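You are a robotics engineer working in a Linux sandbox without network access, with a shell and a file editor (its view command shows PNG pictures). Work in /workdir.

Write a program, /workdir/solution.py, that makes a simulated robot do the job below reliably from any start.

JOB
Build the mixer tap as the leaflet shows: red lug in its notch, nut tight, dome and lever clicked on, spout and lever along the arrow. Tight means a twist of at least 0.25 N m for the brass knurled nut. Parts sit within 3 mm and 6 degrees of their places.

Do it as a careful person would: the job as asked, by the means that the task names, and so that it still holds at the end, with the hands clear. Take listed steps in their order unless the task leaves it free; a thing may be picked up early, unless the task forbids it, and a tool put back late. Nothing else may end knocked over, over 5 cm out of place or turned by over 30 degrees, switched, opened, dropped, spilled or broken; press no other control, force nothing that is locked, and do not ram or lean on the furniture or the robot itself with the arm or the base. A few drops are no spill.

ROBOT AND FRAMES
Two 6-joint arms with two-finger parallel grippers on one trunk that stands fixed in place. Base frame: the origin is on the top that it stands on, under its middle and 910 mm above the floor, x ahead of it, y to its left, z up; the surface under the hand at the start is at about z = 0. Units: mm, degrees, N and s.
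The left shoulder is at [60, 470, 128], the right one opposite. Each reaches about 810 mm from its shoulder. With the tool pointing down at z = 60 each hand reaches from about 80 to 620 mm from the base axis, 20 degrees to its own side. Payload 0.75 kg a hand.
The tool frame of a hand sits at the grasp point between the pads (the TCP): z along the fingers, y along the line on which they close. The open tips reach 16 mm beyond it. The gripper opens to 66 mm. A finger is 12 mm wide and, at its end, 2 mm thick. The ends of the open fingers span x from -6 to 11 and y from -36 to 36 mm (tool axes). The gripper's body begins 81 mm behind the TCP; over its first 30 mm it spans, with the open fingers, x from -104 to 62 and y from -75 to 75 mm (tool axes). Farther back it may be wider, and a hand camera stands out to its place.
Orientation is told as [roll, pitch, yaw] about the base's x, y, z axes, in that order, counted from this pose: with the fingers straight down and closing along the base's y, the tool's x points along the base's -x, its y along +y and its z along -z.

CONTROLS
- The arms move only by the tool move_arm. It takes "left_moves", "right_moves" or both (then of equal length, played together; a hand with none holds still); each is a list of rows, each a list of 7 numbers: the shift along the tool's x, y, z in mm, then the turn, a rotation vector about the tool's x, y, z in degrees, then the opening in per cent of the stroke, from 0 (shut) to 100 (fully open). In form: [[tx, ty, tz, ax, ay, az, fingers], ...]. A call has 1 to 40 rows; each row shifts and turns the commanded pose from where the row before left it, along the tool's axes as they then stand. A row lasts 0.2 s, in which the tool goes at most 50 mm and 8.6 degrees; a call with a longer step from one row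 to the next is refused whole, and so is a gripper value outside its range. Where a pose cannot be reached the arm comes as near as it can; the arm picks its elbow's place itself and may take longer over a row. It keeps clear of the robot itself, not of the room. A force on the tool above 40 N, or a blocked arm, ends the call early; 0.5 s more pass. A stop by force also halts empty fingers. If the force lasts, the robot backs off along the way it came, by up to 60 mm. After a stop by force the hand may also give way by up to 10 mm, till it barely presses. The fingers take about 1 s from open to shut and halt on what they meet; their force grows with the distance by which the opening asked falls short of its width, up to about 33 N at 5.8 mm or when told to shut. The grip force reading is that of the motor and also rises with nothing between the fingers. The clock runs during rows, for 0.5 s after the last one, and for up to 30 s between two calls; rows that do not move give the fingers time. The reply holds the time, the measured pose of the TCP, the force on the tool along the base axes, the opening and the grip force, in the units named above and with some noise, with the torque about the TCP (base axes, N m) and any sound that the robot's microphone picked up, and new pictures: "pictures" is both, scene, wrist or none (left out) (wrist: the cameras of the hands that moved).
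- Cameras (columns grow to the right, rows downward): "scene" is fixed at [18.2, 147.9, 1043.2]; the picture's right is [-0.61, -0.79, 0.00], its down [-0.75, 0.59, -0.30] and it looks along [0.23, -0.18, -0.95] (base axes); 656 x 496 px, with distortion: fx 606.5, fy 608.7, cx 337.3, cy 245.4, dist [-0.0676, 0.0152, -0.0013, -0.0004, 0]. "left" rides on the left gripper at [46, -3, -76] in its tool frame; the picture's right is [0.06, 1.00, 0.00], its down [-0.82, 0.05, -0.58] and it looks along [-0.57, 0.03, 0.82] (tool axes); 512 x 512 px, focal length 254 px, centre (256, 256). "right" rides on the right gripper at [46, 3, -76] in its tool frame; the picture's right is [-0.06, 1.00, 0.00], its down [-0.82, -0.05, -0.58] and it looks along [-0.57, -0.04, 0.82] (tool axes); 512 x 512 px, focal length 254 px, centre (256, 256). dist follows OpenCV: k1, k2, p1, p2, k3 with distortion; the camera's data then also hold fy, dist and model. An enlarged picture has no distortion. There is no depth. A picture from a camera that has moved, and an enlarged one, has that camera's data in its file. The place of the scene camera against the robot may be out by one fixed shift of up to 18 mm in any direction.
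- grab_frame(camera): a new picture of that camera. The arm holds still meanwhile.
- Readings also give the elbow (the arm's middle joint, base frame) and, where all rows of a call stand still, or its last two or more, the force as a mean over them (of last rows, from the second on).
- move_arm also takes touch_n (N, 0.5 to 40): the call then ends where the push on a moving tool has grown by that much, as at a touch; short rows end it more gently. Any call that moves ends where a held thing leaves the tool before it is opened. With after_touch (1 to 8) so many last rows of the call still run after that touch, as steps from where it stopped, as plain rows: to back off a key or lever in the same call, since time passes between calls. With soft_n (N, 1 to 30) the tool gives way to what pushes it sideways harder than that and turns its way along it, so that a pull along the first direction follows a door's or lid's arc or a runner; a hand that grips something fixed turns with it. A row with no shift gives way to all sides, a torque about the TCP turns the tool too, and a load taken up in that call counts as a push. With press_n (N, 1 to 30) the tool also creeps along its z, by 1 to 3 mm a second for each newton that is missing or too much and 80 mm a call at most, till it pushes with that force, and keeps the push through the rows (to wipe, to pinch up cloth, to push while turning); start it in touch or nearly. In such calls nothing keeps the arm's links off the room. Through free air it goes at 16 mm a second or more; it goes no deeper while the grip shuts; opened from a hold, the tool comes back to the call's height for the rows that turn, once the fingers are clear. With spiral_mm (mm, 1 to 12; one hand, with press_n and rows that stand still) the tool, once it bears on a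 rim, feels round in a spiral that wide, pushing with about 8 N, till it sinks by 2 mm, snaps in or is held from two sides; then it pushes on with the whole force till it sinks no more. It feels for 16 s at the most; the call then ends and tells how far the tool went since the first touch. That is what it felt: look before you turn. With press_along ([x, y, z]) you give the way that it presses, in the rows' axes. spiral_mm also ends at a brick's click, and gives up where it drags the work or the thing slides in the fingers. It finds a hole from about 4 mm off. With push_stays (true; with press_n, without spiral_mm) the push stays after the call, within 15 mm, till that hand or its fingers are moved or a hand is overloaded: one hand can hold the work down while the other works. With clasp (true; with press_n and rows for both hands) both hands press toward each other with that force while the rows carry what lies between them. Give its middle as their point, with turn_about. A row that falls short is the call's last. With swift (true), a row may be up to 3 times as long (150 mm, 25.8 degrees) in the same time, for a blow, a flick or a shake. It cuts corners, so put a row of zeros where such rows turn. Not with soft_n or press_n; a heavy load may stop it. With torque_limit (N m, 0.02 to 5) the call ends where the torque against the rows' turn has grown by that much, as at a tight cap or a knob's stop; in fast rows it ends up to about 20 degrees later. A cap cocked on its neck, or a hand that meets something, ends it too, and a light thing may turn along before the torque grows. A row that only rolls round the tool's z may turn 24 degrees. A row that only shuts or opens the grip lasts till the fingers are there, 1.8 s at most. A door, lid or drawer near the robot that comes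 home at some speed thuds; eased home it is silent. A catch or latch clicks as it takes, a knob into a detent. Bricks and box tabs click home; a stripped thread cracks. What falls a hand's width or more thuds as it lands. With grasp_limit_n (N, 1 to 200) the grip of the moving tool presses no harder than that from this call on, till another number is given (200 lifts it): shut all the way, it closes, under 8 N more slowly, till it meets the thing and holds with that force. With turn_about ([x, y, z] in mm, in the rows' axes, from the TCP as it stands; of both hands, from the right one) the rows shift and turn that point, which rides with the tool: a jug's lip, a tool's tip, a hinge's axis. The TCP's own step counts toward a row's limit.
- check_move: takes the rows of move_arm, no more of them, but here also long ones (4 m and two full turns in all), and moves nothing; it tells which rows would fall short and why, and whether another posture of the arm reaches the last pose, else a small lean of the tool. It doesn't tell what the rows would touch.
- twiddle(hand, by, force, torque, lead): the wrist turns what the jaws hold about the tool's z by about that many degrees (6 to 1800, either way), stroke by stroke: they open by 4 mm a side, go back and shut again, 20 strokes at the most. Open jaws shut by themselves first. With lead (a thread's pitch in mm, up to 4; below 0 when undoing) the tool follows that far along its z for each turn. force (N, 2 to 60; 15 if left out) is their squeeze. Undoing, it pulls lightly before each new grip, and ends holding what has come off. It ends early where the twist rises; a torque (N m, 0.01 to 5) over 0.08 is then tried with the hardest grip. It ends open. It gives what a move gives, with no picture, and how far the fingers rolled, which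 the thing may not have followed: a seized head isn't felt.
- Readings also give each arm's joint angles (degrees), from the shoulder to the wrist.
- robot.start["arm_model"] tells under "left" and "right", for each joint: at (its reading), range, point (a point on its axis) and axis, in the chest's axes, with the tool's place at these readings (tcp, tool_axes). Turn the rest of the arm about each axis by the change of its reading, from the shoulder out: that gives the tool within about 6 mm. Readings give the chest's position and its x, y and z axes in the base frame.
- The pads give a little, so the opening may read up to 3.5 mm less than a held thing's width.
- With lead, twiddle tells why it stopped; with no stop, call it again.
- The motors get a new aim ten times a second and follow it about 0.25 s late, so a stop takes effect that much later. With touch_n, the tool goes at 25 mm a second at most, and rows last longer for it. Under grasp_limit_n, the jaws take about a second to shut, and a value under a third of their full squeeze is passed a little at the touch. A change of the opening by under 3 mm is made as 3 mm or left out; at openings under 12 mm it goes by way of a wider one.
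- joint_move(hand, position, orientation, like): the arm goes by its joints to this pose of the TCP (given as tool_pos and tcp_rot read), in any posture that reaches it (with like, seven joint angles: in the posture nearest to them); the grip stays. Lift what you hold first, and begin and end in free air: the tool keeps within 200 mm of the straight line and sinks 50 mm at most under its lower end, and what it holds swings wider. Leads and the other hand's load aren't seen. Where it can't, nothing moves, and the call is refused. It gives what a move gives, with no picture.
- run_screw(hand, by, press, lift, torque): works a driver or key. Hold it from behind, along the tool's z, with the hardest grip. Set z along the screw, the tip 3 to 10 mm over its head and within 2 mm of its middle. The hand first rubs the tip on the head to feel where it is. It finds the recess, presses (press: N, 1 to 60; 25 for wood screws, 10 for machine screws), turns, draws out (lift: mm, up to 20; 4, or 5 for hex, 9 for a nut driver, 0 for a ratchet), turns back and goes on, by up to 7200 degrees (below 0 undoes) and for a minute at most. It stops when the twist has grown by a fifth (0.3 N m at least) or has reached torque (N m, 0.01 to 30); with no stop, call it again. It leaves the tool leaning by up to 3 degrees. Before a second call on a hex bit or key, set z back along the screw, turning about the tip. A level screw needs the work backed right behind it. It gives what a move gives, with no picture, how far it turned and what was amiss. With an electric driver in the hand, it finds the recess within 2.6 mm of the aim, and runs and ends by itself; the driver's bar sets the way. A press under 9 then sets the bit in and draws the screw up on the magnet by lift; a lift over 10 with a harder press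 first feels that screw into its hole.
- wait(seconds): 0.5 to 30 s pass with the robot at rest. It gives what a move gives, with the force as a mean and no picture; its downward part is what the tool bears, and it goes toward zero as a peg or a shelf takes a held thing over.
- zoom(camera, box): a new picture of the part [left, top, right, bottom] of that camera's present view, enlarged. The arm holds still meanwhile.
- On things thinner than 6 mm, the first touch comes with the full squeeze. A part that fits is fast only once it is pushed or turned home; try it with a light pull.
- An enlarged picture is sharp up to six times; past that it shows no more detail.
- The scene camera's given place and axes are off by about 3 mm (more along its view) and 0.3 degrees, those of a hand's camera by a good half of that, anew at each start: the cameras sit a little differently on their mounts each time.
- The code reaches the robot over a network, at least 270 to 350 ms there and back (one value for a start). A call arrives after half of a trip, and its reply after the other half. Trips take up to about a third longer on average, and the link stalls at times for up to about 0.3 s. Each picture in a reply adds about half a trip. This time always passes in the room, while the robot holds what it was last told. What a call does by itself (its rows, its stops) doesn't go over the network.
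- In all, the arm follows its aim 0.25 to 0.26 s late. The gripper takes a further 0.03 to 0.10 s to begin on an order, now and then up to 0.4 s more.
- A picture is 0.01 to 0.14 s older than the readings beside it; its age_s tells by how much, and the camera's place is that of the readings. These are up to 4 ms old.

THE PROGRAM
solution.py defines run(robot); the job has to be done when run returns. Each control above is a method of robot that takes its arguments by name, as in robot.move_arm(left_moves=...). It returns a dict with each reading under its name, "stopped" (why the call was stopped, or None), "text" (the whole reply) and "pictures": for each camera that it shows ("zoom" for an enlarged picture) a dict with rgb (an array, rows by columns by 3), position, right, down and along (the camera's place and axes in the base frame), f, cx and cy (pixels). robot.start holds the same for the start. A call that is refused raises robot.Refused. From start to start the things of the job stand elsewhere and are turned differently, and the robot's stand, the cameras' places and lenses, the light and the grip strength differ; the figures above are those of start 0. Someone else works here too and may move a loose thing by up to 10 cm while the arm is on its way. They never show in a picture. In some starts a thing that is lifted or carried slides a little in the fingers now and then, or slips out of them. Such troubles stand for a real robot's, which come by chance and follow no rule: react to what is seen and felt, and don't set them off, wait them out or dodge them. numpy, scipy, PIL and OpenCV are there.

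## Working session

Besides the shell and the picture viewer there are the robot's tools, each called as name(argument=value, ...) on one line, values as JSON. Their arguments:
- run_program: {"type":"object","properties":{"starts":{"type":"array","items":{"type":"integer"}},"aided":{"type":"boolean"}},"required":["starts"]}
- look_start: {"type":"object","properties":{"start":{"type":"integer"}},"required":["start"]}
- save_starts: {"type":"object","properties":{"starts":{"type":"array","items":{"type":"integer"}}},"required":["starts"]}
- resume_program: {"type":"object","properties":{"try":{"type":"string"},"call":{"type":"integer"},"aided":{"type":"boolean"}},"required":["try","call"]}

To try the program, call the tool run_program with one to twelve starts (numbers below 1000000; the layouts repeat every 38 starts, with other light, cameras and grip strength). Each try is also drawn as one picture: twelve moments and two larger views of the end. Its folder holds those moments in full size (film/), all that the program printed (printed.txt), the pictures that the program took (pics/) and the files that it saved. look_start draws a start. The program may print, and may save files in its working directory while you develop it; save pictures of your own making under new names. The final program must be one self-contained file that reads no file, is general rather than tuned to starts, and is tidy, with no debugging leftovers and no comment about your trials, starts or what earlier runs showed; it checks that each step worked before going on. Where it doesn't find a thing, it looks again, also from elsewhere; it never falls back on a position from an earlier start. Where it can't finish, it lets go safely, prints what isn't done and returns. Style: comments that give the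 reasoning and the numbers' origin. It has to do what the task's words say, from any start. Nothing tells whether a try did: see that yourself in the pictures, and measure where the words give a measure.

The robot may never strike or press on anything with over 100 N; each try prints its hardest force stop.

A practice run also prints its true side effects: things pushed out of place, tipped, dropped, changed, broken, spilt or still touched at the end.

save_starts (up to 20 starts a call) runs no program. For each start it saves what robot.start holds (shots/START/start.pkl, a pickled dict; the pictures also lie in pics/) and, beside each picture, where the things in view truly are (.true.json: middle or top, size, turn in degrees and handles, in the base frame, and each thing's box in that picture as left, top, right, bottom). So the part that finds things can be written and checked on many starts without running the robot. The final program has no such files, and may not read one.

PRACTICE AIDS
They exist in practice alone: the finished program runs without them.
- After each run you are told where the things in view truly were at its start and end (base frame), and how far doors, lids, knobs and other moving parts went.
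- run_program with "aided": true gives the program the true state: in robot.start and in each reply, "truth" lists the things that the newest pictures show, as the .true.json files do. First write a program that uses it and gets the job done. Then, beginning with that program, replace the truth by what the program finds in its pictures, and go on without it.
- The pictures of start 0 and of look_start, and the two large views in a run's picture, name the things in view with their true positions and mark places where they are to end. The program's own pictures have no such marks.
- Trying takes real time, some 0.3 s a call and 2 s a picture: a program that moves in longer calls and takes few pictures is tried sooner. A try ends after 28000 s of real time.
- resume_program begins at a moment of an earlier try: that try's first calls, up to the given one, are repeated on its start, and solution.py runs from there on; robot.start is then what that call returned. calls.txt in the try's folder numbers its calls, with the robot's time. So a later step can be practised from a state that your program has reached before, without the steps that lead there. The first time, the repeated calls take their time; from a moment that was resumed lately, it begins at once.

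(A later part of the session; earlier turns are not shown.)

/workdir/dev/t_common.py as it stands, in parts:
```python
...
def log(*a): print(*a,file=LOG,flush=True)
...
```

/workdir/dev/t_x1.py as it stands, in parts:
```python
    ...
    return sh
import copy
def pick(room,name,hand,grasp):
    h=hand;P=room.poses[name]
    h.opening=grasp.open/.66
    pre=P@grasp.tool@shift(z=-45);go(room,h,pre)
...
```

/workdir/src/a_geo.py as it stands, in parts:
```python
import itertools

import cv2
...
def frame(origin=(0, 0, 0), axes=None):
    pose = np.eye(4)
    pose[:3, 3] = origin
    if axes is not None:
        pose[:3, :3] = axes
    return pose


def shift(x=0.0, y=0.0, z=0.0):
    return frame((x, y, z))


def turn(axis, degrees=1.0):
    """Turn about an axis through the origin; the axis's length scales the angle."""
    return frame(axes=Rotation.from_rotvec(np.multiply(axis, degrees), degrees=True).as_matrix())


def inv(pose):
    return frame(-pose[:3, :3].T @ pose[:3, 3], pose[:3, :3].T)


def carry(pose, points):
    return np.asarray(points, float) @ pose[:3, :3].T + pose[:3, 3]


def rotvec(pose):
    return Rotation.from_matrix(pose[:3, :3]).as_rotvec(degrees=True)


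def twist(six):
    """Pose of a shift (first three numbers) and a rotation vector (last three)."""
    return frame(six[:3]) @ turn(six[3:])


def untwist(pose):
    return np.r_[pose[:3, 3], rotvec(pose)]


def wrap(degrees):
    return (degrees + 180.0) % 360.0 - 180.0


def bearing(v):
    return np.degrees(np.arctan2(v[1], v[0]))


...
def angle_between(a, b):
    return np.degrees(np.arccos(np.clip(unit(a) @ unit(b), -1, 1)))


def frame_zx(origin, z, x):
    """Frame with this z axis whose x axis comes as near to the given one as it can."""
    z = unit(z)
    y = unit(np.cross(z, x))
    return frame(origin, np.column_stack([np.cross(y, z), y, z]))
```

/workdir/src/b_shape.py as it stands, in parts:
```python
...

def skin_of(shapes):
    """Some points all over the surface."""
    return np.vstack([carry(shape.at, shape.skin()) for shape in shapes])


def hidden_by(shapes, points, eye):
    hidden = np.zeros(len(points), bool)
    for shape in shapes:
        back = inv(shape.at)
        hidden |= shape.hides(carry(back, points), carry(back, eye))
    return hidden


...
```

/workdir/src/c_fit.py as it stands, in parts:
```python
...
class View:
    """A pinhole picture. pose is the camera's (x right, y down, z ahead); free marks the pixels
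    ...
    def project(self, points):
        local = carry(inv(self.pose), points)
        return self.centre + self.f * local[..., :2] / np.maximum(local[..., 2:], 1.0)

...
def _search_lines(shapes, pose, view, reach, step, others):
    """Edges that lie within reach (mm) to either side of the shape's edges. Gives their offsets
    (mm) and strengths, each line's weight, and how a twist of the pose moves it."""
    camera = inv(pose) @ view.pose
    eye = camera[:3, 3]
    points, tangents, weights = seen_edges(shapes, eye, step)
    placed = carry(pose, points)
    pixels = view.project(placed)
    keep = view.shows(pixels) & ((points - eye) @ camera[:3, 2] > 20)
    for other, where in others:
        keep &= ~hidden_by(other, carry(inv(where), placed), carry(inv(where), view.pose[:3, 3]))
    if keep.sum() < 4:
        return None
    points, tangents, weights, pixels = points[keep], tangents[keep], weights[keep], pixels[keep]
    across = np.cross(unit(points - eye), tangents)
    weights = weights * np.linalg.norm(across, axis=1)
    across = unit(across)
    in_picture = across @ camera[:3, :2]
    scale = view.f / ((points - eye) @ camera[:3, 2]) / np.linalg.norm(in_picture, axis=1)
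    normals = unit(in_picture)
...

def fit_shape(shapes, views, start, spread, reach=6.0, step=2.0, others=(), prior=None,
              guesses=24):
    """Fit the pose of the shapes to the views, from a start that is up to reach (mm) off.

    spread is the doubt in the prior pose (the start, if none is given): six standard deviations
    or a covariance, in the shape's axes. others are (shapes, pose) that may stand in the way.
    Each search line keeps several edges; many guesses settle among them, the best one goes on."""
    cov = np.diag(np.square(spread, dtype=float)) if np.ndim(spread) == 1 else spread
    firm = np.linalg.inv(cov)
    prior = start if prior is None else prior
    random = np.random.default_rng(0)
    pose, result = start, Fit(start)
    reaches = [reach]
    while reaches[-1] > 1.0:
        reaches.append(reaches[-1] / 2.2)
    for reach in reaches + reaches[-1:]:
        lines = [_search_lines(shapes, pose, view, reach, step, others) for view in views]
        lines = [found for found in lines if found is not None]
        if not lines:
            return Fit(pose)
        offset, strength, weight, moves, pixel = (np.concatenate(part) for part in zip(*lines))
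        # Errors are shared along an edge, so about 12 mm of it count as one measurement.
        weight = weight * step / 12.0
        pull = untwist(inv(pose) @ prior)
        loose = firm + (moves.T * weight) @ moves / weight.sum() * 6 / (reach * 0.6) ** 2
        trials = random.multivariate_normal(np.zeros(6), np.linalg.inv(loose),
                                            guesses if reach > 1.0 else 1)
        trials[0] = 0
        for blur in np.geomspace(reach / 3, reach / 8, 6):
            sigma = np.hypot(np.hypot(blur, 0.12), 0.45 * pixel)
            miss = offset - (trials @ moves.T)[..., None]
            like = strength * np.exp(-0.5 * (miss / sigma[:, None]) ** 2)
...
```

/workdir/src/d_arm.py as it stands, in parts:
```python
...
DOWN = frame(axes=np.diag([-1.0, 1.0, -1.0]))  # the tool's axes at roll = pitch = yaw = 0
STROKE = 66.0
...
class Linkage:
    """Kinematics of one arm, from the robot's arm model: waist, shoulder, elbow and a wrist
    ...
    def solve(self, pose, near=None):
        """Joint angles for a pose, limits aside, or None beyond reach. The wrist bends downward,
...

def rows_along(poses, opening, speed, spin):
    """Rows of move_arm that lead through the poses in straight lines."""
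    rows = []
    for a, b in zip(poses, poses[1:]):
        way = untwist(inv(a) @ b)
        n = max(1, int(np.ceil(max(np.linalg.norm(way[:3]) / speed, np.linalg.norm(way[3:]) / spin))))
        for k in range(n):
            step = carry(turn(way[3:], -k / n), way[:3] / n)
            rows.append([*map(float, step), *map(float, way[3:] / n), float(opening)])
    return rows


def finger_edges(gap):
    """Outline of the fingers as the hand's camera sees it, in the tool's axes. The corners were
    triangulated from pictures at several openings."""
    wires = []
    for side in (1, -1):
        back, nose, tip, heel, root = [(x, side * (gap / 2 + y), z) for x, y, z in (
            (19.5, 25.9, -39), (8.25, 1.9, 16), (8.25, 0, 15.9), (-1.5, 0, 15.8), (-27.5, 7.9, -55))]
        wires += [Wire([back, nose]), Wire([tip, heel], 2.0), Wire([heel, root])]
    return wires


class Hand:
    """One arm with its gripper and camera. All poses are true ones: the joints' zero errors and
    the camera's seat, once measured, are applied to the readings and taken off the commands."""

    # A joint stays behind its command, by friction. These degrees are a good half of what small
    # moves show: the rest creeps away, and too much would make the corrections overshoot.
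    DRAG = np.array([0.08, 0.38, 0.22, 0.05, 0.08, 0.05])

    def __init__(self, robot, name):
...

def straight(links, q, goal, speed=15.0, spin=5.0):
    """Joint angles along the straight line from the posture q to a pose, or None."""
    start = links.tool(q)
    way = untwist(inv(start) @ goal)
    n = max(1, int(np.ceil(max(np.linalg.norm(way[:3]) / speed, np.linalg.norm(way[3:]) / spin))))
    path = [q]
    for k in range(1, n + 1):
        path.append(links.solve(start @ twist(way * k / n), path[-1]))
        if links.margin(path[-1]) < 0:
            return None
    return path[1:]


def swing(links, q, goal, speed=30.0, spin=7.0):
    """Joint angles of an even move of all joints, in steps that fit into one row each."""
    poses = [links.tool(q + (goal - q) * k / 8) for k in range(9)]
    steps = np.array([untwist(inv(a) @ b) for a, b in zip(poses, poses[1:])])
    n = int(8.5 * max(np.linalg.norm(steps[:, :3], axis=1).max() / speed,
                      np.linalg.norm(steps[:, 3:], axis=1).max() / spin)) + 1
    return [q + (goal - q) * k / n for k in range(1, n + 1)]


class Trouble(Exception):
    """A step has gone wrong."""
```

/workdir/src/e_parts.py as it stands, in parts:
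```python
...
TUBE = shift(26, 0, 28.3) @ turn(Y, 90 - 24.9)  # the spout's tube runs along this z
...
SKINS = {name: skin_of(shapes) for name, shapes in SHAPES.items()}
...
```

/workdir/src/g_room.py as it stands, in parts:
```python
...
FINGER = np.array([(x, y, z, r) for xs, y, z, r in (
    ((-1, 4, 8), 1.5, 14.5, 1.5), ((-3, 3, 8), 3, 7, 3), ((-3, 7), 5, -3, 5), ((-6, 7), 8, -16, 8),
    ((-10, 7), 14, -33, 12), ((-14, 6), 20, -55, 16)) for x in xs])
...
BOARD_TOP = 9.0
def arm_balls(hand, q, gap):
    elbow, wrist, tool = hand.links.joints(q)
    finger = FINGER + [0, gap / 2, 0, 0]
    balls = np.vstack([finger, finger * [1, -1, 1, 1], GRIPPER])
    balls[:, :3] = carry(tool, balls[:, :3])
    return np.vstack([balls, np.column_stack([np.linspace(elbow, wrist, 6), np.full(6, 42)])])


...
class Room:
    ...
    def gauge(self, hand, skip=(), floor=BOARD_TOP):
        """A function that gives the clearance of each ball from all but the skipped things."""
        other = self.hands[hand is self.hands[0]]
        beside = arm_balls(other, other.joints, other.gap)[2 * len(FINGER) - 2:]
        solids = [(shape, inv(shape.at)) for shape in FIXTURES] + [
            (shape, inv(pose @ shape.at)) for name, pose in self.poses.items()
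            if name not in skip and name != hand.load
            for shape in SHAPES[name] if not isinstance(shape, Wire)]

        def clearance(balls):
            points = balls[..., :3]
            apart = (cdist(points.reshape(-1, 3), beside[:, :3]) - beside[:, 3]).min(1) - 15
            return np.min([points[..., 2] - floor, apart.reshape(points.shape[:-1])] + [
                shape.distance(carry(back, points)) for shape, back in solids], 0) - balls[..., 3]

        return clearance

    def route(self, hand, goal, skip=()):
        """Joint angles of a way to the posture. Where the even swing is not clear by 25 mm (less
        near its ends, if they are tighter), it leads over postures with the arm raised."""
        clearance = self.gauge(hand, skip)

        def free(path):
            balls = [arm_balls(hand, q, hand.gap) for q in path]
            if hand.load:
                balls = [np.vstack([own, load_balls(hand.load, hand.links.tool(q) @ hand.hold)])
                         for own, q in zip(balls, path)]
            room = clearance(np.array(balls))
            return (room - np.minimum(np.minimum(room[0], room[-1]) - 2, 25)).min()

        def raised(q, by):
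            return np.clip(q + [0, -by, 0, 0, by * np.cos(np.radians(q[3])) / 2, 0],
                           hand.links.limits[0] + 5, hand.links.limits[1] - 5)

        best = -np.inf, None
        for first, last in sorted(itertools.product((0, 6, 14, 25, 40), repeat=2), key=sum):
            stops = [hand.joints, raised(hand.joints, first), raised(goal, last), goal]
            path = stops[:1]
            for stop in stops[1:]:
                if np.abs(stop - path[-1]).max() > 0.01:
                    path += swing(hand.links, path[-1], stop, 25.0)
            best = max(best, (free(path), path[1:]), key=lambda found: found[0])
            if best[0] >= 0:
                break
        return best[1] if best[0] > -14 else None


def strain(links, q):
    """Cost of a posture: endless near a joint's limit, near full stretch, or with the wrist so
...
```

```bash
cd /workdir; python3 - <<'EOF'
s=open('src/d_arm.py').read()
a=s.index("class Hand:");b=s.index("def straight(")
s=s[:a]+'''class Trouble(Exception):
    """A step has gone wrong."""


class Hand:
    """One arm with its gripper and camera. All poses are true ones: the joints' zero errors and
    the camera's seat, once measured, are applied to the readings and taken off the commands."""

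    # A joint stays behind its command, by friction. These degrees are a good half of what small
    # moves show: the rest creeps away, and too much would make the corrections overshoot.
    DRAG = np.array([0.08, 0.38, 0.22, 0.05, 0.08, 0.05])

    def __init__(self, robot, name):
        self.robot, self.name = robot, name
        self.side = 1 if name == "left" else -1
        self.links = Linkage(robot.start["arm_model"][name], robot.start["chest position"][2] * Z)
        self.park = self.links.solve(shift(300, 470 * self.side, 300) @ DOWN)
        self.zero = np.zeros(6)
        self.lag = np.zeros(6)
        self.opening = STROKE
        self.load = None  # name of the part in the fingers
        self.hold = None  # its pose in the tool's axes
        self.snaps = 0  # how many were heard so far
        self.read(robot.start)
        # The camera's place as the task gives it. A picture's stated pose is this one, carried by
        # the readings, plus a fixed error; so a picture also tells the readings of its moment.
        self.nominal = frame_zx((46.46, -2.78 * self.side, -76.1),
                                (-0.574, 0.0343 * self.side, 0.8181), (0.0597 * self.side, 0.9982, 0))
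        self.mount = self.nominal
        stated = View(robot.start["pictures"][name]).pose
        carried = self.links.tool(self.q) @ self.nominal
        self.stated_error = carried[:3, 3] - stated[:3, 3], carried[:3, :3] @ stated[:3, :3].T

    def read(self, reply):
        self.reply = reply
        self.gap = reply[self.name + "_finger_gap"]
        self.force = np.array(reply.get(self.name + "_mean force", reply[self.name + "_force"]))
        self.torque = np.array(reply[self.name + "_wrist_torque"])
        self.snaps += bool(re.search("heard:.*(snap|click)", reply["text"]))
        axes = Rotation.from_euler("xyz", reply[self.name + "_tcp_rot"], degrees=True).as_matrix()
        self.q = np.array(reply[self.name + "_joint angles"])[Linkage.MOVING]
        self._refine(frame(reply[self.name + "_tool_pos"], axes) @ DOWN)

    def _refine(self, pose):
        """The pose is read more finely than the joints (0.1 degree is 0.7 mm at arm's length)."""
        q = self.links.solve(pose, self.q)
        if q is not None and np.abs(q - self.q).max() < 2:
            self.q = q

    @property
    def joints(self):
        return self.q + self.zero

    @property
    def pose(self):
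        return self.links.tool(self.joints)

    def move(self, steps, **options):
        """Rows of shifts and turns, at the present opening. Gives the reason of a stop, or None."""
        rows = np.column_stack([steps, np.full(len(steps), 100 * self.opening / STROKE)])
        for part in np.array_split(rows, (len(rows) + 39) // 40):
            self.read(self.robot.move_arm(**{self.name + "_moves": part.tolist()}, **options))
            heard(self)  #DBG
            if self.reply["stopped"]:
                self.lag = np.zeros(6)
                return self.reply["stopped"]
        return None

    def follow(self, path, speed=35.0, spin=8.0, **options):
        """Go through these joint angles, speed mm and spin degrees a row at most. Each joint is
        told to go on by its drag. Gives True where a limit among the options ended the move."""
        here, lag, aims = self.q, self.lag, [self.q + self.lag]
        for q in path:
            way = q - self.zero - here
            lag = np.where(np.abs(way) > 0.07, np.sign(way) * self.DRAG, lag)
            here = q - self.zero
            aims.append(here + lag)
        steps = steps_along([self.links.tool(q) for q in aims], speed, spin)
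        stopped = self.move(steps + [np.zeros(6)], **options)
        if stopped and not (options and "grew" in stopped):
            raise Trouble(stopped)
        if not stopped:
            self.lag = np.clip(aims[-1] - self.q, -self.DRAG, self.DRAG)
        return bool(stopped)

    def line(self, goal, speed=10.0):
        """Go to a pose in a straight line."""
        path = straight(self.links, self.joints, goal, speed, speed / 3)
        if path is None:
            raise Trouble("a pose is out of reach")
        self.follow(path, speed * 1.6, min(speed / 2, 8))

    def settle(self, goal, within=1.0, point=(0, 0, 0)):
        """Correct by the readings until a point that rides with the tool is where the goal has
        it. Height counts a third. The joints move in steps of up to 1 mm, so it may take tries."""
        for _ in range(8):
            miss = np.r_[(carry(self.pose, point) - carry(goal, point)) * [1, 1, 0.33],
                         0.7 * rotvec(inv(goal) @ self.pose)]
            if np.linalg.norm(miss) < within:
                break
            self.line(goal, 6.0)

    def press(self, way, newtons, rows, turned=0.0, **options):
        """Push along a direction of the base frame, turning about it by so many degrees."""
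        along = self.links.tool(self.q)[:3, :3].T @ way
        self.move([np.r_[0, 0, 0, along * turned / rows]] * rows, press_n=float(newtons),
                  press_along=along.tolist(), **options)
        self.lag = np.zeros(6)

    def grip(self, opening):
        self.opening = opening
        if self.move(np.zeros((3, 6))):
            self.move(np.zeros((3, 6)))  # a stop by force halts the fingers, and takes the load off

    def look(self, points=None, border=6.0):
        """A picture; with points, an enlarged one that holds them and a border (mm) round them."""
        if points is None:
            return self.view(self.robot.grab_frame(camera=self.name)["pictures"][self.name])
        local = carry(inv(self.pose @ self.mount), points)
        local = np.vstack([local + border * way for way in (X, -X, Y, -Y, Z, -Z)])
        pixels = np.clip(256 + 254 * local[:, :2] / np.maximum(local[:, 2:], 20), 0, 512)
        half = int(np.clip(np.ptp(pixels, axis=0).max() / 2, 48, 256))
        u, v = np.clip((pixels.min(0) + pixels.max(0)) / 2, half, 512 - half).astype(int).tolist()
        box = [u - half, v - half, u + half, v + half]
        return self.view(self.robot.zoom(camera=self.name, box=box)["pictures"]["zoom"])

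    def view(self, picture):
        stated = View(picture).pose
        offset, axes = self.stated_error
        self._refine(frame(stated[:3, 3] + offset, axes @ stated[:3, :3]) @ inv(self.nominal))
        view = View(picture, self.pose @ self.mount)
        view.hand, view.q = self, self.q
        for side in (1, -1):
            # Each finger's outline, 2 mm generous, continued out of the picture.
            outline = [(x, side * (self.gap / 2 + y), z) for x, y, z in (
                (10, -2, 18), (21, 26, -37), (31, 26, -45), (31, 150, -45), (-60, 150, -70),
                (-60, 8, -70), (-28, 6, -55), (-3, -2, 17))]
            cv2.fillPoly(view.free, [view.project(carry(self.pose, outline)).astype(np.int32)], 0)
        return view


'''+s[b:]
s=s[:s.rindex("class Trouble")]
a=s.index("def rows_along");b=s.index("def finger_edges")
s=s[:a]+'''def steps_along(poses, speed, spin):
    """Shifts and turns, as move_arm takes them, that lead through the poses in straight lines."""
    steps = []
    for a, b in zip(poses, poses[1:]):
        way = untwist(inv(a) @ b)
        n = int(max(np.linalg.norm(way[:3]) / speed, np.linalg.norm(way[3:]) / spin)) + 1
        steps += [np.r_[carry(turn(way[3:], -k / n), way[:3]), way[3:]] / n for k in range(n)]
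    return steps


'''+s[b:]
s=s.replace("def straight(links, q, goal, speed=15.0, spin=5.0):","def straight(links, q, goal, speed, spin):").replace("    n = max(1, int(np.ceil(max(np.linalg.norm(way[:3]) / speed, np.linalg.norm(way[3:]) / spin))))","    n = int(max(np.linalg.norm(way[:3]) / speed, np.linalg.norm(way[3:]) / spin)) + 1")
s=s.replace("def swing(links, q, goal, speed=30.0, spin=7.0):","def swing(links, q, goal, speed=28.0, spin=7.0):")
open('src/d_arm.py','w').write(s)

s=open('src/a_geo.py').read()
s=s.replace("import itertools\n","import copy\nimport itertools\nimport re\n",1)
s+='''def tilt(pose):
    return angle_between(pose[:3, 2], Z)


def yaw(pose):
    return bearing(pose[:3, 0])


'''
open('src/a_geo.py','w').write(s)
s=open('src/b_shape.py').read()
s=s.replace('''def skin_of(shapes):''','''def placed(shapes, pose):
    """The same shapes, set at this pose."""
    shapes = [copy.copy(shape) for shape in shapes]
    for shape in shapes:
        shape.at = pose @ shape.at
    return shapes


def skin_of(shapes):''')
open('src/b_shape.py','w').write(s)
s=open('src/c_fit.py').read()
s=s.replace("placed = carry(pose, points)","there = carry(pose, points)").replace("view.project(placed)","view.project(there)")
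s=s.replace('''    for other, where in others:
        keep &= ~hidden_by(other, carry(inv(where), placed), carry(inv(where), view.pose[:3, 3]))
''','''    keep &= ~hidden_by(others, there, view.pose[:3, 3])
''').replace("others are (shapes, pose) that may stand in the way.","others are placed shapes that may stand in the way.")
open('src/c_fit.py','w').write(s)

s=open('src/g_room.py').read()
s=s.replace('''        beside = arm_balls(other, other.joints, other.gap)[2 * len(FINGER) - 2:]''','''        beside = arm_balls(other, other.park, STROKE)[2 * len(FINGER) - 2:]''')
s=s.replace('''"""A function that gives the clearance of each ball from all but the skipped things."""''','''"""A function that gives the clearance of each ball from all but the skipped things. Only
        one arm works at a time; the other one is parked."""''')
s=s.replace("swing(hand.links, path[-1], stop, 25.0)","swing(hand.links, path[-1], stop)")
s=s.replace("arm_balls(hand, q, hand.gap) for q in path","arm_balls(hand, q, max(hand.gap, hand.opening)) for q in path")
open('src/g_room.py','w').write(s)
EOF
cat > src/h_grasp.py <<'EOF'
# ---------------------------------------------------------------------------------------------
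# Choosing a grasp
# ---------------------------------------------------------------------------------------------
PADS = np.array([1.5, 0, 6])  # the middle of the pads, in the tool's axes: 10 mm behind the tips
# Width between the pads, and the height of their middle on the part: so high that the fingertips
# stay clear of the spout's tube, the body's rim and the dome.
GRIPS = {"spout": (54.4, 54), "cartridge": (35.2, 40), "nut": (48.7, 15), "dome": (55.2, 32),
         "lever": (45, 14)}
# The pads let a part swing about the line on which they close from about 0.15 N m on. The spout
# (3 N) is therefore held in line with its tube, or by the tube at its centre of gravity.
BALANCE = 60.0  # mm along the tube

Grasp = namedtuple("Grasp", "cost tool width opening")  # tool: its pose in the part's axes
Way = namedtuple("Way", "cost poses")  # poses of a part, from hovering to set down


def across(height, azimuth, lean):
    """Tool across a part's axis, leaning about the line on which the fingers close. With a lean
    below 0 the fingers point toward the azimuth, away from the camera."""
    return shift(z=height) @ turn(Z, azimuth) @ turn(Y, lean) @ DOWN @ shift(*-PADS)


def grasps(name):
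    """All grasps that hold this part, the most upright ones first."""
    width, height = GRIPS[name]
    found = []
    for azimuth, lean in itertools.product(
            range(0, 360, 15), (0, -8, -16, -25, -35, -45, -55, -65, 10, 20, 32, 45, 55, 65)):
        off_x = abs(wrap(2 * azimuth)) / 2  # at 90 the fingers close along the part's x
        if {"spout": off_x == 90 and abs(lean) < 40, "lever": off_x <= 45}.get(name, True):
            found.append(Grasp((lean / 22) ** 2, across(height, azimuth, lean), width,
                               min(STROKE, width + 22)))
    if name == "spout":
        # From the side, where the pads' width takes the ring's push, with the ring in view.
        for roll, lean in itertools.product((55, 65, 75, 90, -55, -65, -75, -90), (0, 12, 25, -12)):
            tool = (TUBE @ shift(z=BALANCE) @ turn(Z, roll) @ frame_zx((0, 0, 0), X, Z)
                    @ turn(Y, lean) @ shift(*-PADS))
            found.append(Grasp(2 + (lean / 20) ** 2, tool, 19.4, 38))
    return sorted(found, key=lambda grasp: grasp.cost)


class Reach:
    """Costs of tool poses for one hand, by posture and by how tight the room is there."""

    def __init__(self, room, hand, skip=(), floor=BOARD_TOP):
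        self.hand, self.clearance, self.known = hand, room.gauge(hand, skip, floor), {}

    def cost(self, poses, gap=STROKE):
        worst = 0.0
        for pose in poses:
            key = (gap, *np.round(pose[:3].ravel() + 1e-4, 2))
            if key not in self.known:
                self.known[key] = self._cost(pose, gap)
            worst = max(worst, self.known[key])
            if worst == np.inf:
                break
        return worst

    def _cost(self, pose, gap):
        q = self.hand.links.solve(pose)
        cost = strain(self.hand.links, q)
        if cost < np.inf:
            room = self.clearance(arm_balls(self.hand, q, gap))
            fingers, rest = room[:2 * len(FINGER)].min(), room[2 * len(FINGER):].min()
            cost += np.inf if fingers < 1 or rest < 4 else (
                3 * max(1 - fingers / 8, 0) ** 2 + 4 * max(1 - rest / 30, 0) ** 2)
        return cost


def choose_grasp(room, name, ways, skip=(), limit=np.inf):
    """The cheapest (hand, grasp, way) with which the part can be taken where it is and brought
    along one of the ways, or None. skip names what the fingers may come close to on the way."""
    pose, best = room.poses[name], (limit, None)
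    floor = min(BOARD_TOP, max(carry(pose, SKINS[name])[:, 2].min(), 0))
    for hand in room.hands:
        here, there = Reach(room, hand, [name], floor), Reach(room, hand, [name, *skip])
        for grasp in grasps(name):
            tool = pose @ grasp.tool
            if grasp.cost < best[0] and tool[2, 2] < -0.4:
                cost = grasp.cost + here.cost([tool, tool @ shift(z=-40), shift(z=25) @ tool], grasp.opening)
                for way in ways:
                    if cost + way.cost < best[0]:
                        total = cost + way.cost + there.cost((at @ grasp.tool for at in way.poses), grasp.opening)
                        best = min(best, (total, (hand, grasp, way)), key=lambda found: found[0])
    log('choose', name, round(best[0], 2), best[1] and (best[1][0].name, untwist(best[1][1].tool @ inv(DOWN))))  #DBG
    return best[1]


EOF
sed -i 's/^import re$/import re\nfrom collections import namedtuple/' src/a_geo.py
cat > src/f_calib.py <<'EOF'
# ---------------------------------------------------------------------------------------------
# Calibration
# ---------------------------------------------------------------------------------------------
def doubt(mm, degrees, about=np.eye(4)):
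    """Covariance of a shape's shift and turn, from deviations in and about the axes of a frame
    that is given in the shape's own."""
    both = np.zeros((6, 6))
    both[:3, :3] = both[3:, 3:] = about[:3, :3]
    both[:3, 3:] = np.radians(np.cross(about[:3, 3], about[:3, :3].T).T)
    return both @ np.diag(np.r_[np.ones(3) * mm, np.ones(3) * degrees] ** 2) @ both.T


def seat_camera(hand, views):
    """The camera sits up to 3 mm off its nominal place; the open fingers in its pictures tell where."""
    bare = [copy.copy(view) for view in views]
    for view in bare:
        view.pose, view.free = hand.nominal, np.ones_like(view.free)
    fit = fit_shape(finger_edges(STROKE), bare, np.eye(4), doubt((1.6, 1.2, 1.8), 0.15), reach=4.5)
    log(hand.name, 'seat', untwist(fit.pose), round(fit.score, 2))  #DBG
    hand.mount = inv(fit.pose) @ hand.nominal


def zero_joints(hands, sightings, block):
    """Find the joints' zero errors and the block's pose from sightings: pairs of a view and the
    block's fit in it. Gives that pose and each sighting's miss, in standard deviations."""
    # The errors are large at the wrist only; the block may tip by 3 degrees over the board's edge.
    spread = np.r_[[50, 50, 4, 2.5, 2.5, 20], np.tile([0.7, 0.5, 0.5, 3, 3, 3], 2)]
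    seen = [(view, inv(view.pose) @ fit.pose,
             np.linalg.inv(np.linalg.cholesky(fit.cov + doubt((0.4, 0.4, 0.5), (0.25, 0.25, 0.15)))))
            for view, fit in sightings]

    def misses(p):
        back, zeros = inv(block @ twist(p[:6])), dict(zip(hands, p[6:].reshape(2, 6)))
        return np.concatenate([p / spread] + [
            whiten @ untwist(back @ view.hand.links.tool(view.q + zeros[view.hand]) @ view.hand.mount @ pose)
            for view, pose, whiten in seen])

    p = least_squares(misses, np.zeros(len(spread)), loss="soft_l1", f_scale=2.0).x
    for hand, zero in zip(hands, p[6:].reshape(2, 6)):
        hand.zero = zero
    return block @ twist(p[:6]), np.sqrt((misses(p)[len(p):].reshape(-1, 6) ** 2).mean(1))


def aimed(hand, target, distance, azimuth, slant, row=120):
    """Tool pose from which the camera sees the target in this row of its picture. The line of
    sight is slant degrees off straight down; the fingers lie toward the azimuth."""
    sight = turn(Z, azimuth) @ turn(Y, -slant)
    camera = sight @ turn(Y, -np.degrees(np.arctan((256 - row) / 254))) @ frame_zx((0, 0, 0), -Z, Y)
    camera[:3, 3] = target + distance * sight[:3, 2]
    return camera @ inv(hand.mount)


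EOF
sed -i 's/^    spread is the doubt in the prior pose (the start, if none is given): six standard deviations$/    cov is the doubt in the start, as a covariance of a shift and turn in the shapes'"'"' axes.\nXXX/' src/c_fit.py
python3 - <<'EOF'
s=open('/workdir/src/c_fit.py').read()
s=s.replace("XXX\n    or a covariance, in the shape's axes. others are placed shapes that may stand in the way.\n","    others are placed shapes that may stand in the way.\n")
s=s.replace('''def fit_shape(shapes, views, start, spread, reach=6.0, step=2.0, others=(), prior=None,
              guesses=24):''','''def fit_shape(shapes, views, start, cov, reach=6.0, step=2.0, others=(), guesses=24):''')
s=s.replace('''    cov = np.diag(np.square(spread, dtype=float)) if np.ndim(spread) == 1 else spread
''','').replace("    prior = start if prior is None else prior\n","").replace("inv(pose) @ prior","inv(pose) @ start")
open('/workdir/src/c_fit.py','w').write(s)
print(s[s.index('def fit_shape'):][:900])
EOF
```

```text
def fit_shape(shapes, views, start, cov, reach=6.0, step=2.0, others=(), guesses=24):
    """Fit the pose of the shapes to the views, from a start that is up to reach (mm) off.

    cov is the doubt in the start, as a covariance of a shift and turn in the shapes' axes.
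    others are placed shapes that may stand in the way.
    Each search line keeps several edges; many guesses settle among them, the best one goes on."""
    firm = np.linalg.inv(cov)
    random = np.random.default_rng(0)
    pose, result = start, Fit(start)
    reaches = [reach]
    while reaches[-1] > 1.0:
        reaches.append(reaches[-1] / 2.2)
    for reach in reaches + reaches[-1:]:
        lines = [_search_lines(shapes, pose, view, reach, step, others) for view in views]
        lines = [found for found in lines if found is not None]
        if not lines:
            return Fit(pose)
        offset, strength, weig
```

```bash
cd /workdir && ls -la . src dev && cat dev/build.sh && cat src/a_geo.py src/b_shape.py
```

```text
.:
total 96
drwxr-xr-x 10 agent agent  4096 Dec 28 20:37 .
drwxr-xr-x 22 root  root   4096 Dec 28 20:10 ..
drwxr-xr-x  2 agent agent  4096 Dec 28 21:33 __pycache__
drwxr-xr-x  2 agent agent  4096 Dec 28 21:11 dev
drwxr-xr-x  2 agent agent  4096 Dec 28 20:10 pics
drwxr-xr-x 24 agent agent  4096 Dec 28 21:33 runs
drwxr-xr-x 42 agent agent  4096 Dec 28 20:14 shots
-rw-r--r--  1 agent agent 54787 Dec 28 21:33 solution.py
drwxr-xr-x  2 agent agent  4096 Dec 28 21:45 src
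drwxr-xr-x  3 agent agent  4096 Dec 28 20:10 start0
drwxr-xr-x  2 agent agent  4096 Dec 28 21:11 v

dev:
total 332
drwxr-xr-x  2 agent agent   4096 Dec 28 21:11 .
drwxr-xr-x 10 agent agent   4096 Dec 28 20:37 ..
-rw-r--r--  1 agent agent   1880 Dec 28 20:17 base.py
-rw-r--r--  1 agent agent 221730 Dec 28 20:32 blockfits.pkl
-rwxr-xr-x  1 agent agent    142 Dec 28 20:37 build.sh
-rw-r--r--  1 agent agent    324 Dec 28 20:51 close1.py
-rw-r--r--  1 agent agent   1285 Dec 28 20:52 close2.py
-rw-r--r--  1 agent agent    899 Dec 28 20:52 close3.py
-rw-r--r--  1 agent agent   3639 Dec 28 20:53 close4.py
-rw-r--r--  1 agent agent  14275 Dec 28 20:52 closeposes.pkl
-rw-r--r--  1 agent agent   1888 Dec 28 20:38 dv.py
-rw-r--r--  1 agent agent   1848 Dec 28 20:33 err2.py
-rw-r--r--  1 agent agent   1577 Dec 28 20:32 errmodel.py
-rw-r--r--  1 agent agent   3832 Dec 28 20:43 geom.py
-rw-r--r--  1 agent agent    735 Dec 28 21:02 leaf.py
-rw-r--r--  1 agent agent    639 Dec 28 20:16 mont.py
-rw-r--r--  1 agent agent   1472 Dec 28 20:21 ortho.py
-rw-r--r--  1 agent agent   1172 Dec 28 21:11 showp.py
-rw-r--r--  1 agent agent   1003 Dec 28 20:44 t_close.py
-rw-r--r--  1 agent agent   1829 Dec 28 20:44 t_common.py
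-rw-r--r--  1 agent agent   1628 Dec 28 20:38 t_fric.py
-rw-r--r--  1 agent agent    980 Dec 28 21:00 t_settle.py
-rw-r--r--  1 agent agent   8958 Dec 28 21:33 t_x1.py
-rw-r--r--  1 agent agent    807 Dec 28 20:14 tab.py

src:
total 68
drwxr-xr-x  2 agent agent  4096 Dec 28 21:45 .
drwxr-xr-x 10 agent agent  4096 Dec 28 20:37 ..
-rw-r--r--  1 agent agent  2195 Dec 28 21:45 a_geo.py
-rw-r--r--  1 agent agent  8116 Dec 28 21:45 b_shape.py
-rw-r--r--  1 agent agent  7542 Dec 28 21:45 c_fit.py
-rw-r--r--  1 agent agent 12551 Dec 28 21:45 d_arm.py
-rw-r--r--  1 agent agent  3195 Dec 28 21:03 e_parts.py
-rw-r--r--  1 agent agent  2764 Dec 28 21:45 f_calib.py
-rw-r--r--  1 agent agent  4542 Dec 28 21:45 g_room.py
-rw-r--r--  1 agent agent  4621 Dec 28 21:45 h_grasp.py
#!/bin/bash
# usage: build.sh test_file  -> solution.py
cd /workdir; cat src/[a-y]_*.py "$@" > solution.py; python3 -m py_compile solution.py
import copy
import itertools
import re
from collections import namedtuple

import cv2
import numpy as np
from scipy.optimize import least_squares
from scipy.spatial.distance import cdist
from scipy.spatial.transform import Rotation

# ---------------------------------------------------------------------------------------------
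# Poses: 4 x 4 matrices, millimetres and degrees
# ---------------------------------------------------------------------------------------------
X, Y, Z = np.eye(3)


def unit(v):
    v = np.asarray(v, float)
    return v / np.maximum(np.linalg.norm(v, axis=-1, keepdims=True), 1e-12)


def frame(origin=(0, 0, 0), axes=None):
    pose = np.eye(4)
    pose[:3, 3] = origin
    if axes is not None:
        pose[:3, :3] = axes
    return pose


def shift(x=0.0, y=0.0, z=0.0):
    return frame((x, y, z))


def turn(axis, degrees=1.0):
    """Turn about an axis through the origin; the axis's length scales the angle."""
    return frame(axes=Rotation.from_rotvec(np.multiply(axis, degrees), degrees=True).as_matrix())


def inv(pose):
    return frame(-pose[:3, :3].T @ pose[:3, 3], pose[:3, :3].T)


def carry(pose, points):
    return np.asarray(points, float) @ pose[:3, :3].T + pose[:3, 3]


def rotvec(pose):
    return Rotation.from_matrix(pose[:3, :3]).as_rotvec(degrees=True)


def twist(six):
    """Pose of a shift (first three numbers) and a rotation vector (last three)."""
    return frame(six[:3]) @ turn(six[3:])


def untwist(pose):
    return np.r_[pose[:3, 3], rotvec(pose)]


def wrap(degrees):
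    return (degrees + 180.0) % 360.0 - 180.0


def bearing(v):
    return np.degrees(np.arctan2(v[1], v[0]))


def heading(degrees):
    return np.array([np.cos(np.radians(degrees)), np.sin(np.radians(degrees)), 0.0])


def angle_between(a, b):
    return np.degrees(np.arccos(np.clip(unit(a) @ unit(b), -1, 1)))


def frame_zx(origin, z, x):
    """Frame with this z axis whose x axis comes as near to the given one as it can."""
    z = unit(z)
    y = unit(np.cross(z, x))
    return frame(origin, np.column_stack([np.cross(y, z), y, z]))


def tilt(pose):
    return angle_between(pose[:3, 2], Z)


def yaw(pose):
    return bearing(pose[:3, 0])


# ---------------------------------------------------------------------------------------------
# Shapes: they tell which edges a camera sees, and which lines of sight they block
# ---------------------------------------------------------------------------------------------
SKIN = 0.3  # solids are thinned by this much, so that they do not hide their own edges


def _span(start, along, low, high):
    """Stretch of t in which start + t * along lies between low and high."""
    along = np.where(np.abs(along) < 1e-9, 1e-9, along)
    a, b = (low - start) / along, (high - start) / along
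    return np.minimum(a, b), np.maximum(a, b)


def _span_round(start, along, radius):
    """Stretch of t in which the line lies within the radius of the z axis."""
    a = np.maximum((along[:, :2] ** 2).sum(1), 1e-12)
    b = (start[:, :2] * along[:, :2]).sum(1)
    disc = b * b - a * ((start[:, :2] ** 2).sum(1) - radius ** 2)
    root = np.sqrt(np.maximum(disc, 0))
    return np.where(disc > 0, (-b - root) / a, 9.0), np.where(disc > 0, (-b + root) / a, -9.0)


def _outside(excess):
    """Signed distance to a solid, from how far a point lies beyond each pair of its faces."""
    return np.linalg.norm(np.maximum(excess, 0), axis=-1) + np.minimum(excess.max(-1), 0)


def _line(a, b, step):
    n = max(1, int(round(np.linalg.norm(b - a) / step)))
    return a + np.outer((np.arange(n) + 0.5) / n, b - a), np.tile(unit(b - a), (n, 1))


class Lathe:
    """Body of revolution about z. The outer and inner walls are rows of (radius, z, weight)
    from the foot up; the weight tells how surely the crease at that place shows in a picture."""

    def __init__(self, outer, inner=(), at=None, outline=1.0):
        self.at = np.eye(4) if at is None else at
        self.outline = outline
        outer, inner = np.array(outer, float), np.array(inner, float).reshape(-1, 3)
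        if not len(inner):
            inner = np.array([(0, outer[0, 1], 0), (0, outer[-1, 1], 0)])
        self.walls = len(outer) - 1
        self.loop = np.vstack([outer, inner[::-1]])
        run = np.roll(self.loop[:, :2], -1, 0) - self.loop[:, :2]
        self.normals = unit(np.column_stack([run[:, 1], -run[:, 0]]))
        levels = np.unique(self.loop[:, 1])
        self.rings = []
        for low, high in zip(levels, levels[1:]):
            ends = [low + 1e-3, high - 1e-3]
            self.rings.append((low + SKIN, high - SKIN,
                               np.interp(ends, inner[:, 1], inner[:, 0], 0, 0).max(),
                               np.interp(ends, outer[:, 1], outer[:, 0]).min()))

    def edges(self, eye, step):
        for i, (r, z, weight) in enumerate(self.loop):
            if r == 0:
                continue
            n = max(12, int(2 * np.pi * r / step))
            phi = (np.arange(n) + 0.5) * 2 * np.pi / n
            out = np.column_stack([np.cos(phi), np.sin(phi), np.zeros(n)])
            points = r * out + z * Z
            before, after = (((nr * out + nz * Z) * (eye - points)).sum(1) > 0
                             for nr, nz in self.normals[[i - 1, i]])
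            weights = np.where(before & after, weight,
                               np.where(before | after, max(weight, self.outline / 2), 0))
            yield points, np.cross(Z, out), weights
            nr, nz = self.normals[i]
            if i < self.walls and nr > 0.1:
                graze = (nr * r + nz * (z - eye[2])) / (nr * max(np.hypot(*eye[:2]), 1e-6))
                r2, z2 = self.loop[i + 1, :2]
                if abs(graze) < 1 and abs(z2 - z) > step / 2:
                    for sign in (1, -1):
                        side = heading(bearing(eye) + sign * np.degrees(np.arccos(graze)))
                        points, tangents = _line(r * side + z * Z, r2 * side + z2 * Z, step)
                        yield points, tangents, np.full(len(points), self.outline)

    def hides(self, points, eye):
        along = eye - points
        hidden = np.zeros(len(points), bool)
        for low, high, bore, radius in self.rings:
            if high > low:
                a, b = _span(points[:, 2], along[:, 2], low, high)
                c, d = _span_round(points, along, radius - SKIN)
                a, b = np.maximum(np.maximum(a, c), 0), np.minimum(np.minimum(b, d), 1)
                c, d = _span_round(points, along, bore + SKIN if bore else 0)
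                hidden |= (a < b) & ((a < c) | (b > d))
        return hidden

    def distance(self, points):
        low, high = self.loop[:, 1].min(), self.loop[:, 1].max()
        return _outside(np.stack([np.hypot(points[..., 0], points[..., 1]) - self.loop[:, 0].max(),
                                  np.abs(points[..., 2] - (low + high) / 2) - (high - low) / 2], -1))

    def skin(self):
        radii, levels = self.loop[:self.walls + 1, :2].T
        return [np.interp(z, levels, radii) * heading(a) + z * Z for a in range(0, 360, 45)
                for z in np.linspace(levels[0], levels[-1], 2 + int(np.ptp(levels) / 35))]


class Box:
    """Box between two corners."""

    def __init__(self, low, high, weight=1.0, at=None):
        self.at = np.eye(4) if at is None else at
        self.corners, self.weight = np.array([low, high], float), weight

    def edges(self, eye, step):
        facing = np.array([eye < self.corners[0], eye > self.corners[1]])
        for k in range(3):
            i, j = (k + 1) % 3, (k + 2) % 3
            for si, sj in ((0, 0), (0, 1), (1, 0), (1, 1)):
                if facing[si, i] or facing[sj, j]:
                    ends = self.corners.copy()
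                    ends[:, i], ends[:, j] = self.corners[si, i], self.corners[sj, j]
                    points, tangents = _line(*ends, step)
                    crease = facing[si, i] and facing[sj, j]
                    yield points, tangents, np.full(len(points), self.weight * (1 - 0.3 * crease))

    def hides(self, points, eye):
        a, b = _span(points, eye - points, self.corners[0] + SKIN, self.corners[1] - SKIN)
        return np.maximum(a.max(1), 0) < np.minimum(b.min(1), 1)

    def distance(self, points):
        return _outside(np.abs(points - self.corners.mean(0)) - np.ptp(self.corners, axis=0) / 2)

    def skin(self):
        return list(itertools.product(*self.corners.T))


class Wire:
    """A chain of edges that hides nothing. With a face, it is a mark seen from that side only."""

    def __init__(self, corners, weight=1.0, face=None):
        self.at = np.eye(4)
        self.corners, self.weight, self.face = np.array(corners, float), weight, face

    def edges(self, eye, step):
        if self.face is None or (eye - self.corners[0]) @ self.face > 0:
            for a, b in zip(self.corners, self.corners[1:]):
                points, tangents = _line(a, b, step)
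                yield points, tangents, np.full(len(points), self.weight)

    def hides(self, points, eye):
        return np.zeros(len(points), bool)

    def distance(self, points):
        return np.full(points.shape[:-1], np.inf)

    def skin(self):
        return list(self.corners[:1])


def placed(shapes, pose):
    """The same shapes, set at this pose."""
    shapes = [copy.copy(shape) for shape in shapes]
    for shape in shapes:
        shape.at = pose @ shape.at
    return shapes


def skin_of(shapes):
    """Some points all over the surface."""
    return np.vstack([carry(shape.at, shape.skin()) for shape in shapes])


def hidden_by(shapes, points, eye):
    hidden = np.zeros(len(points), bool)
    for shape in shapes:
        back = inv(shape.at)
        hidden |= shape.hides(carry(back, points), carry(back, eye))
    return hidden


def seen_edges(shapes, eye, step):
    """Points on the edges that are seen from the eye, their tangents and weights."""
    found = [(carry(shape.at, p), t @ shape.at[:3, :3].T, w) for shape in shapes
             for p, t, w in shape.edges(carry(inv(shape.at), eye), step)]
    points, tangents, weights = (np.concatenate(part) for part in zip(*found))
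    keep = weights > 0
    keep[keep] = ~hidden_by(shapes, points[keep], eye)
    return points[keep], tangents[keep], weights[keep]
```

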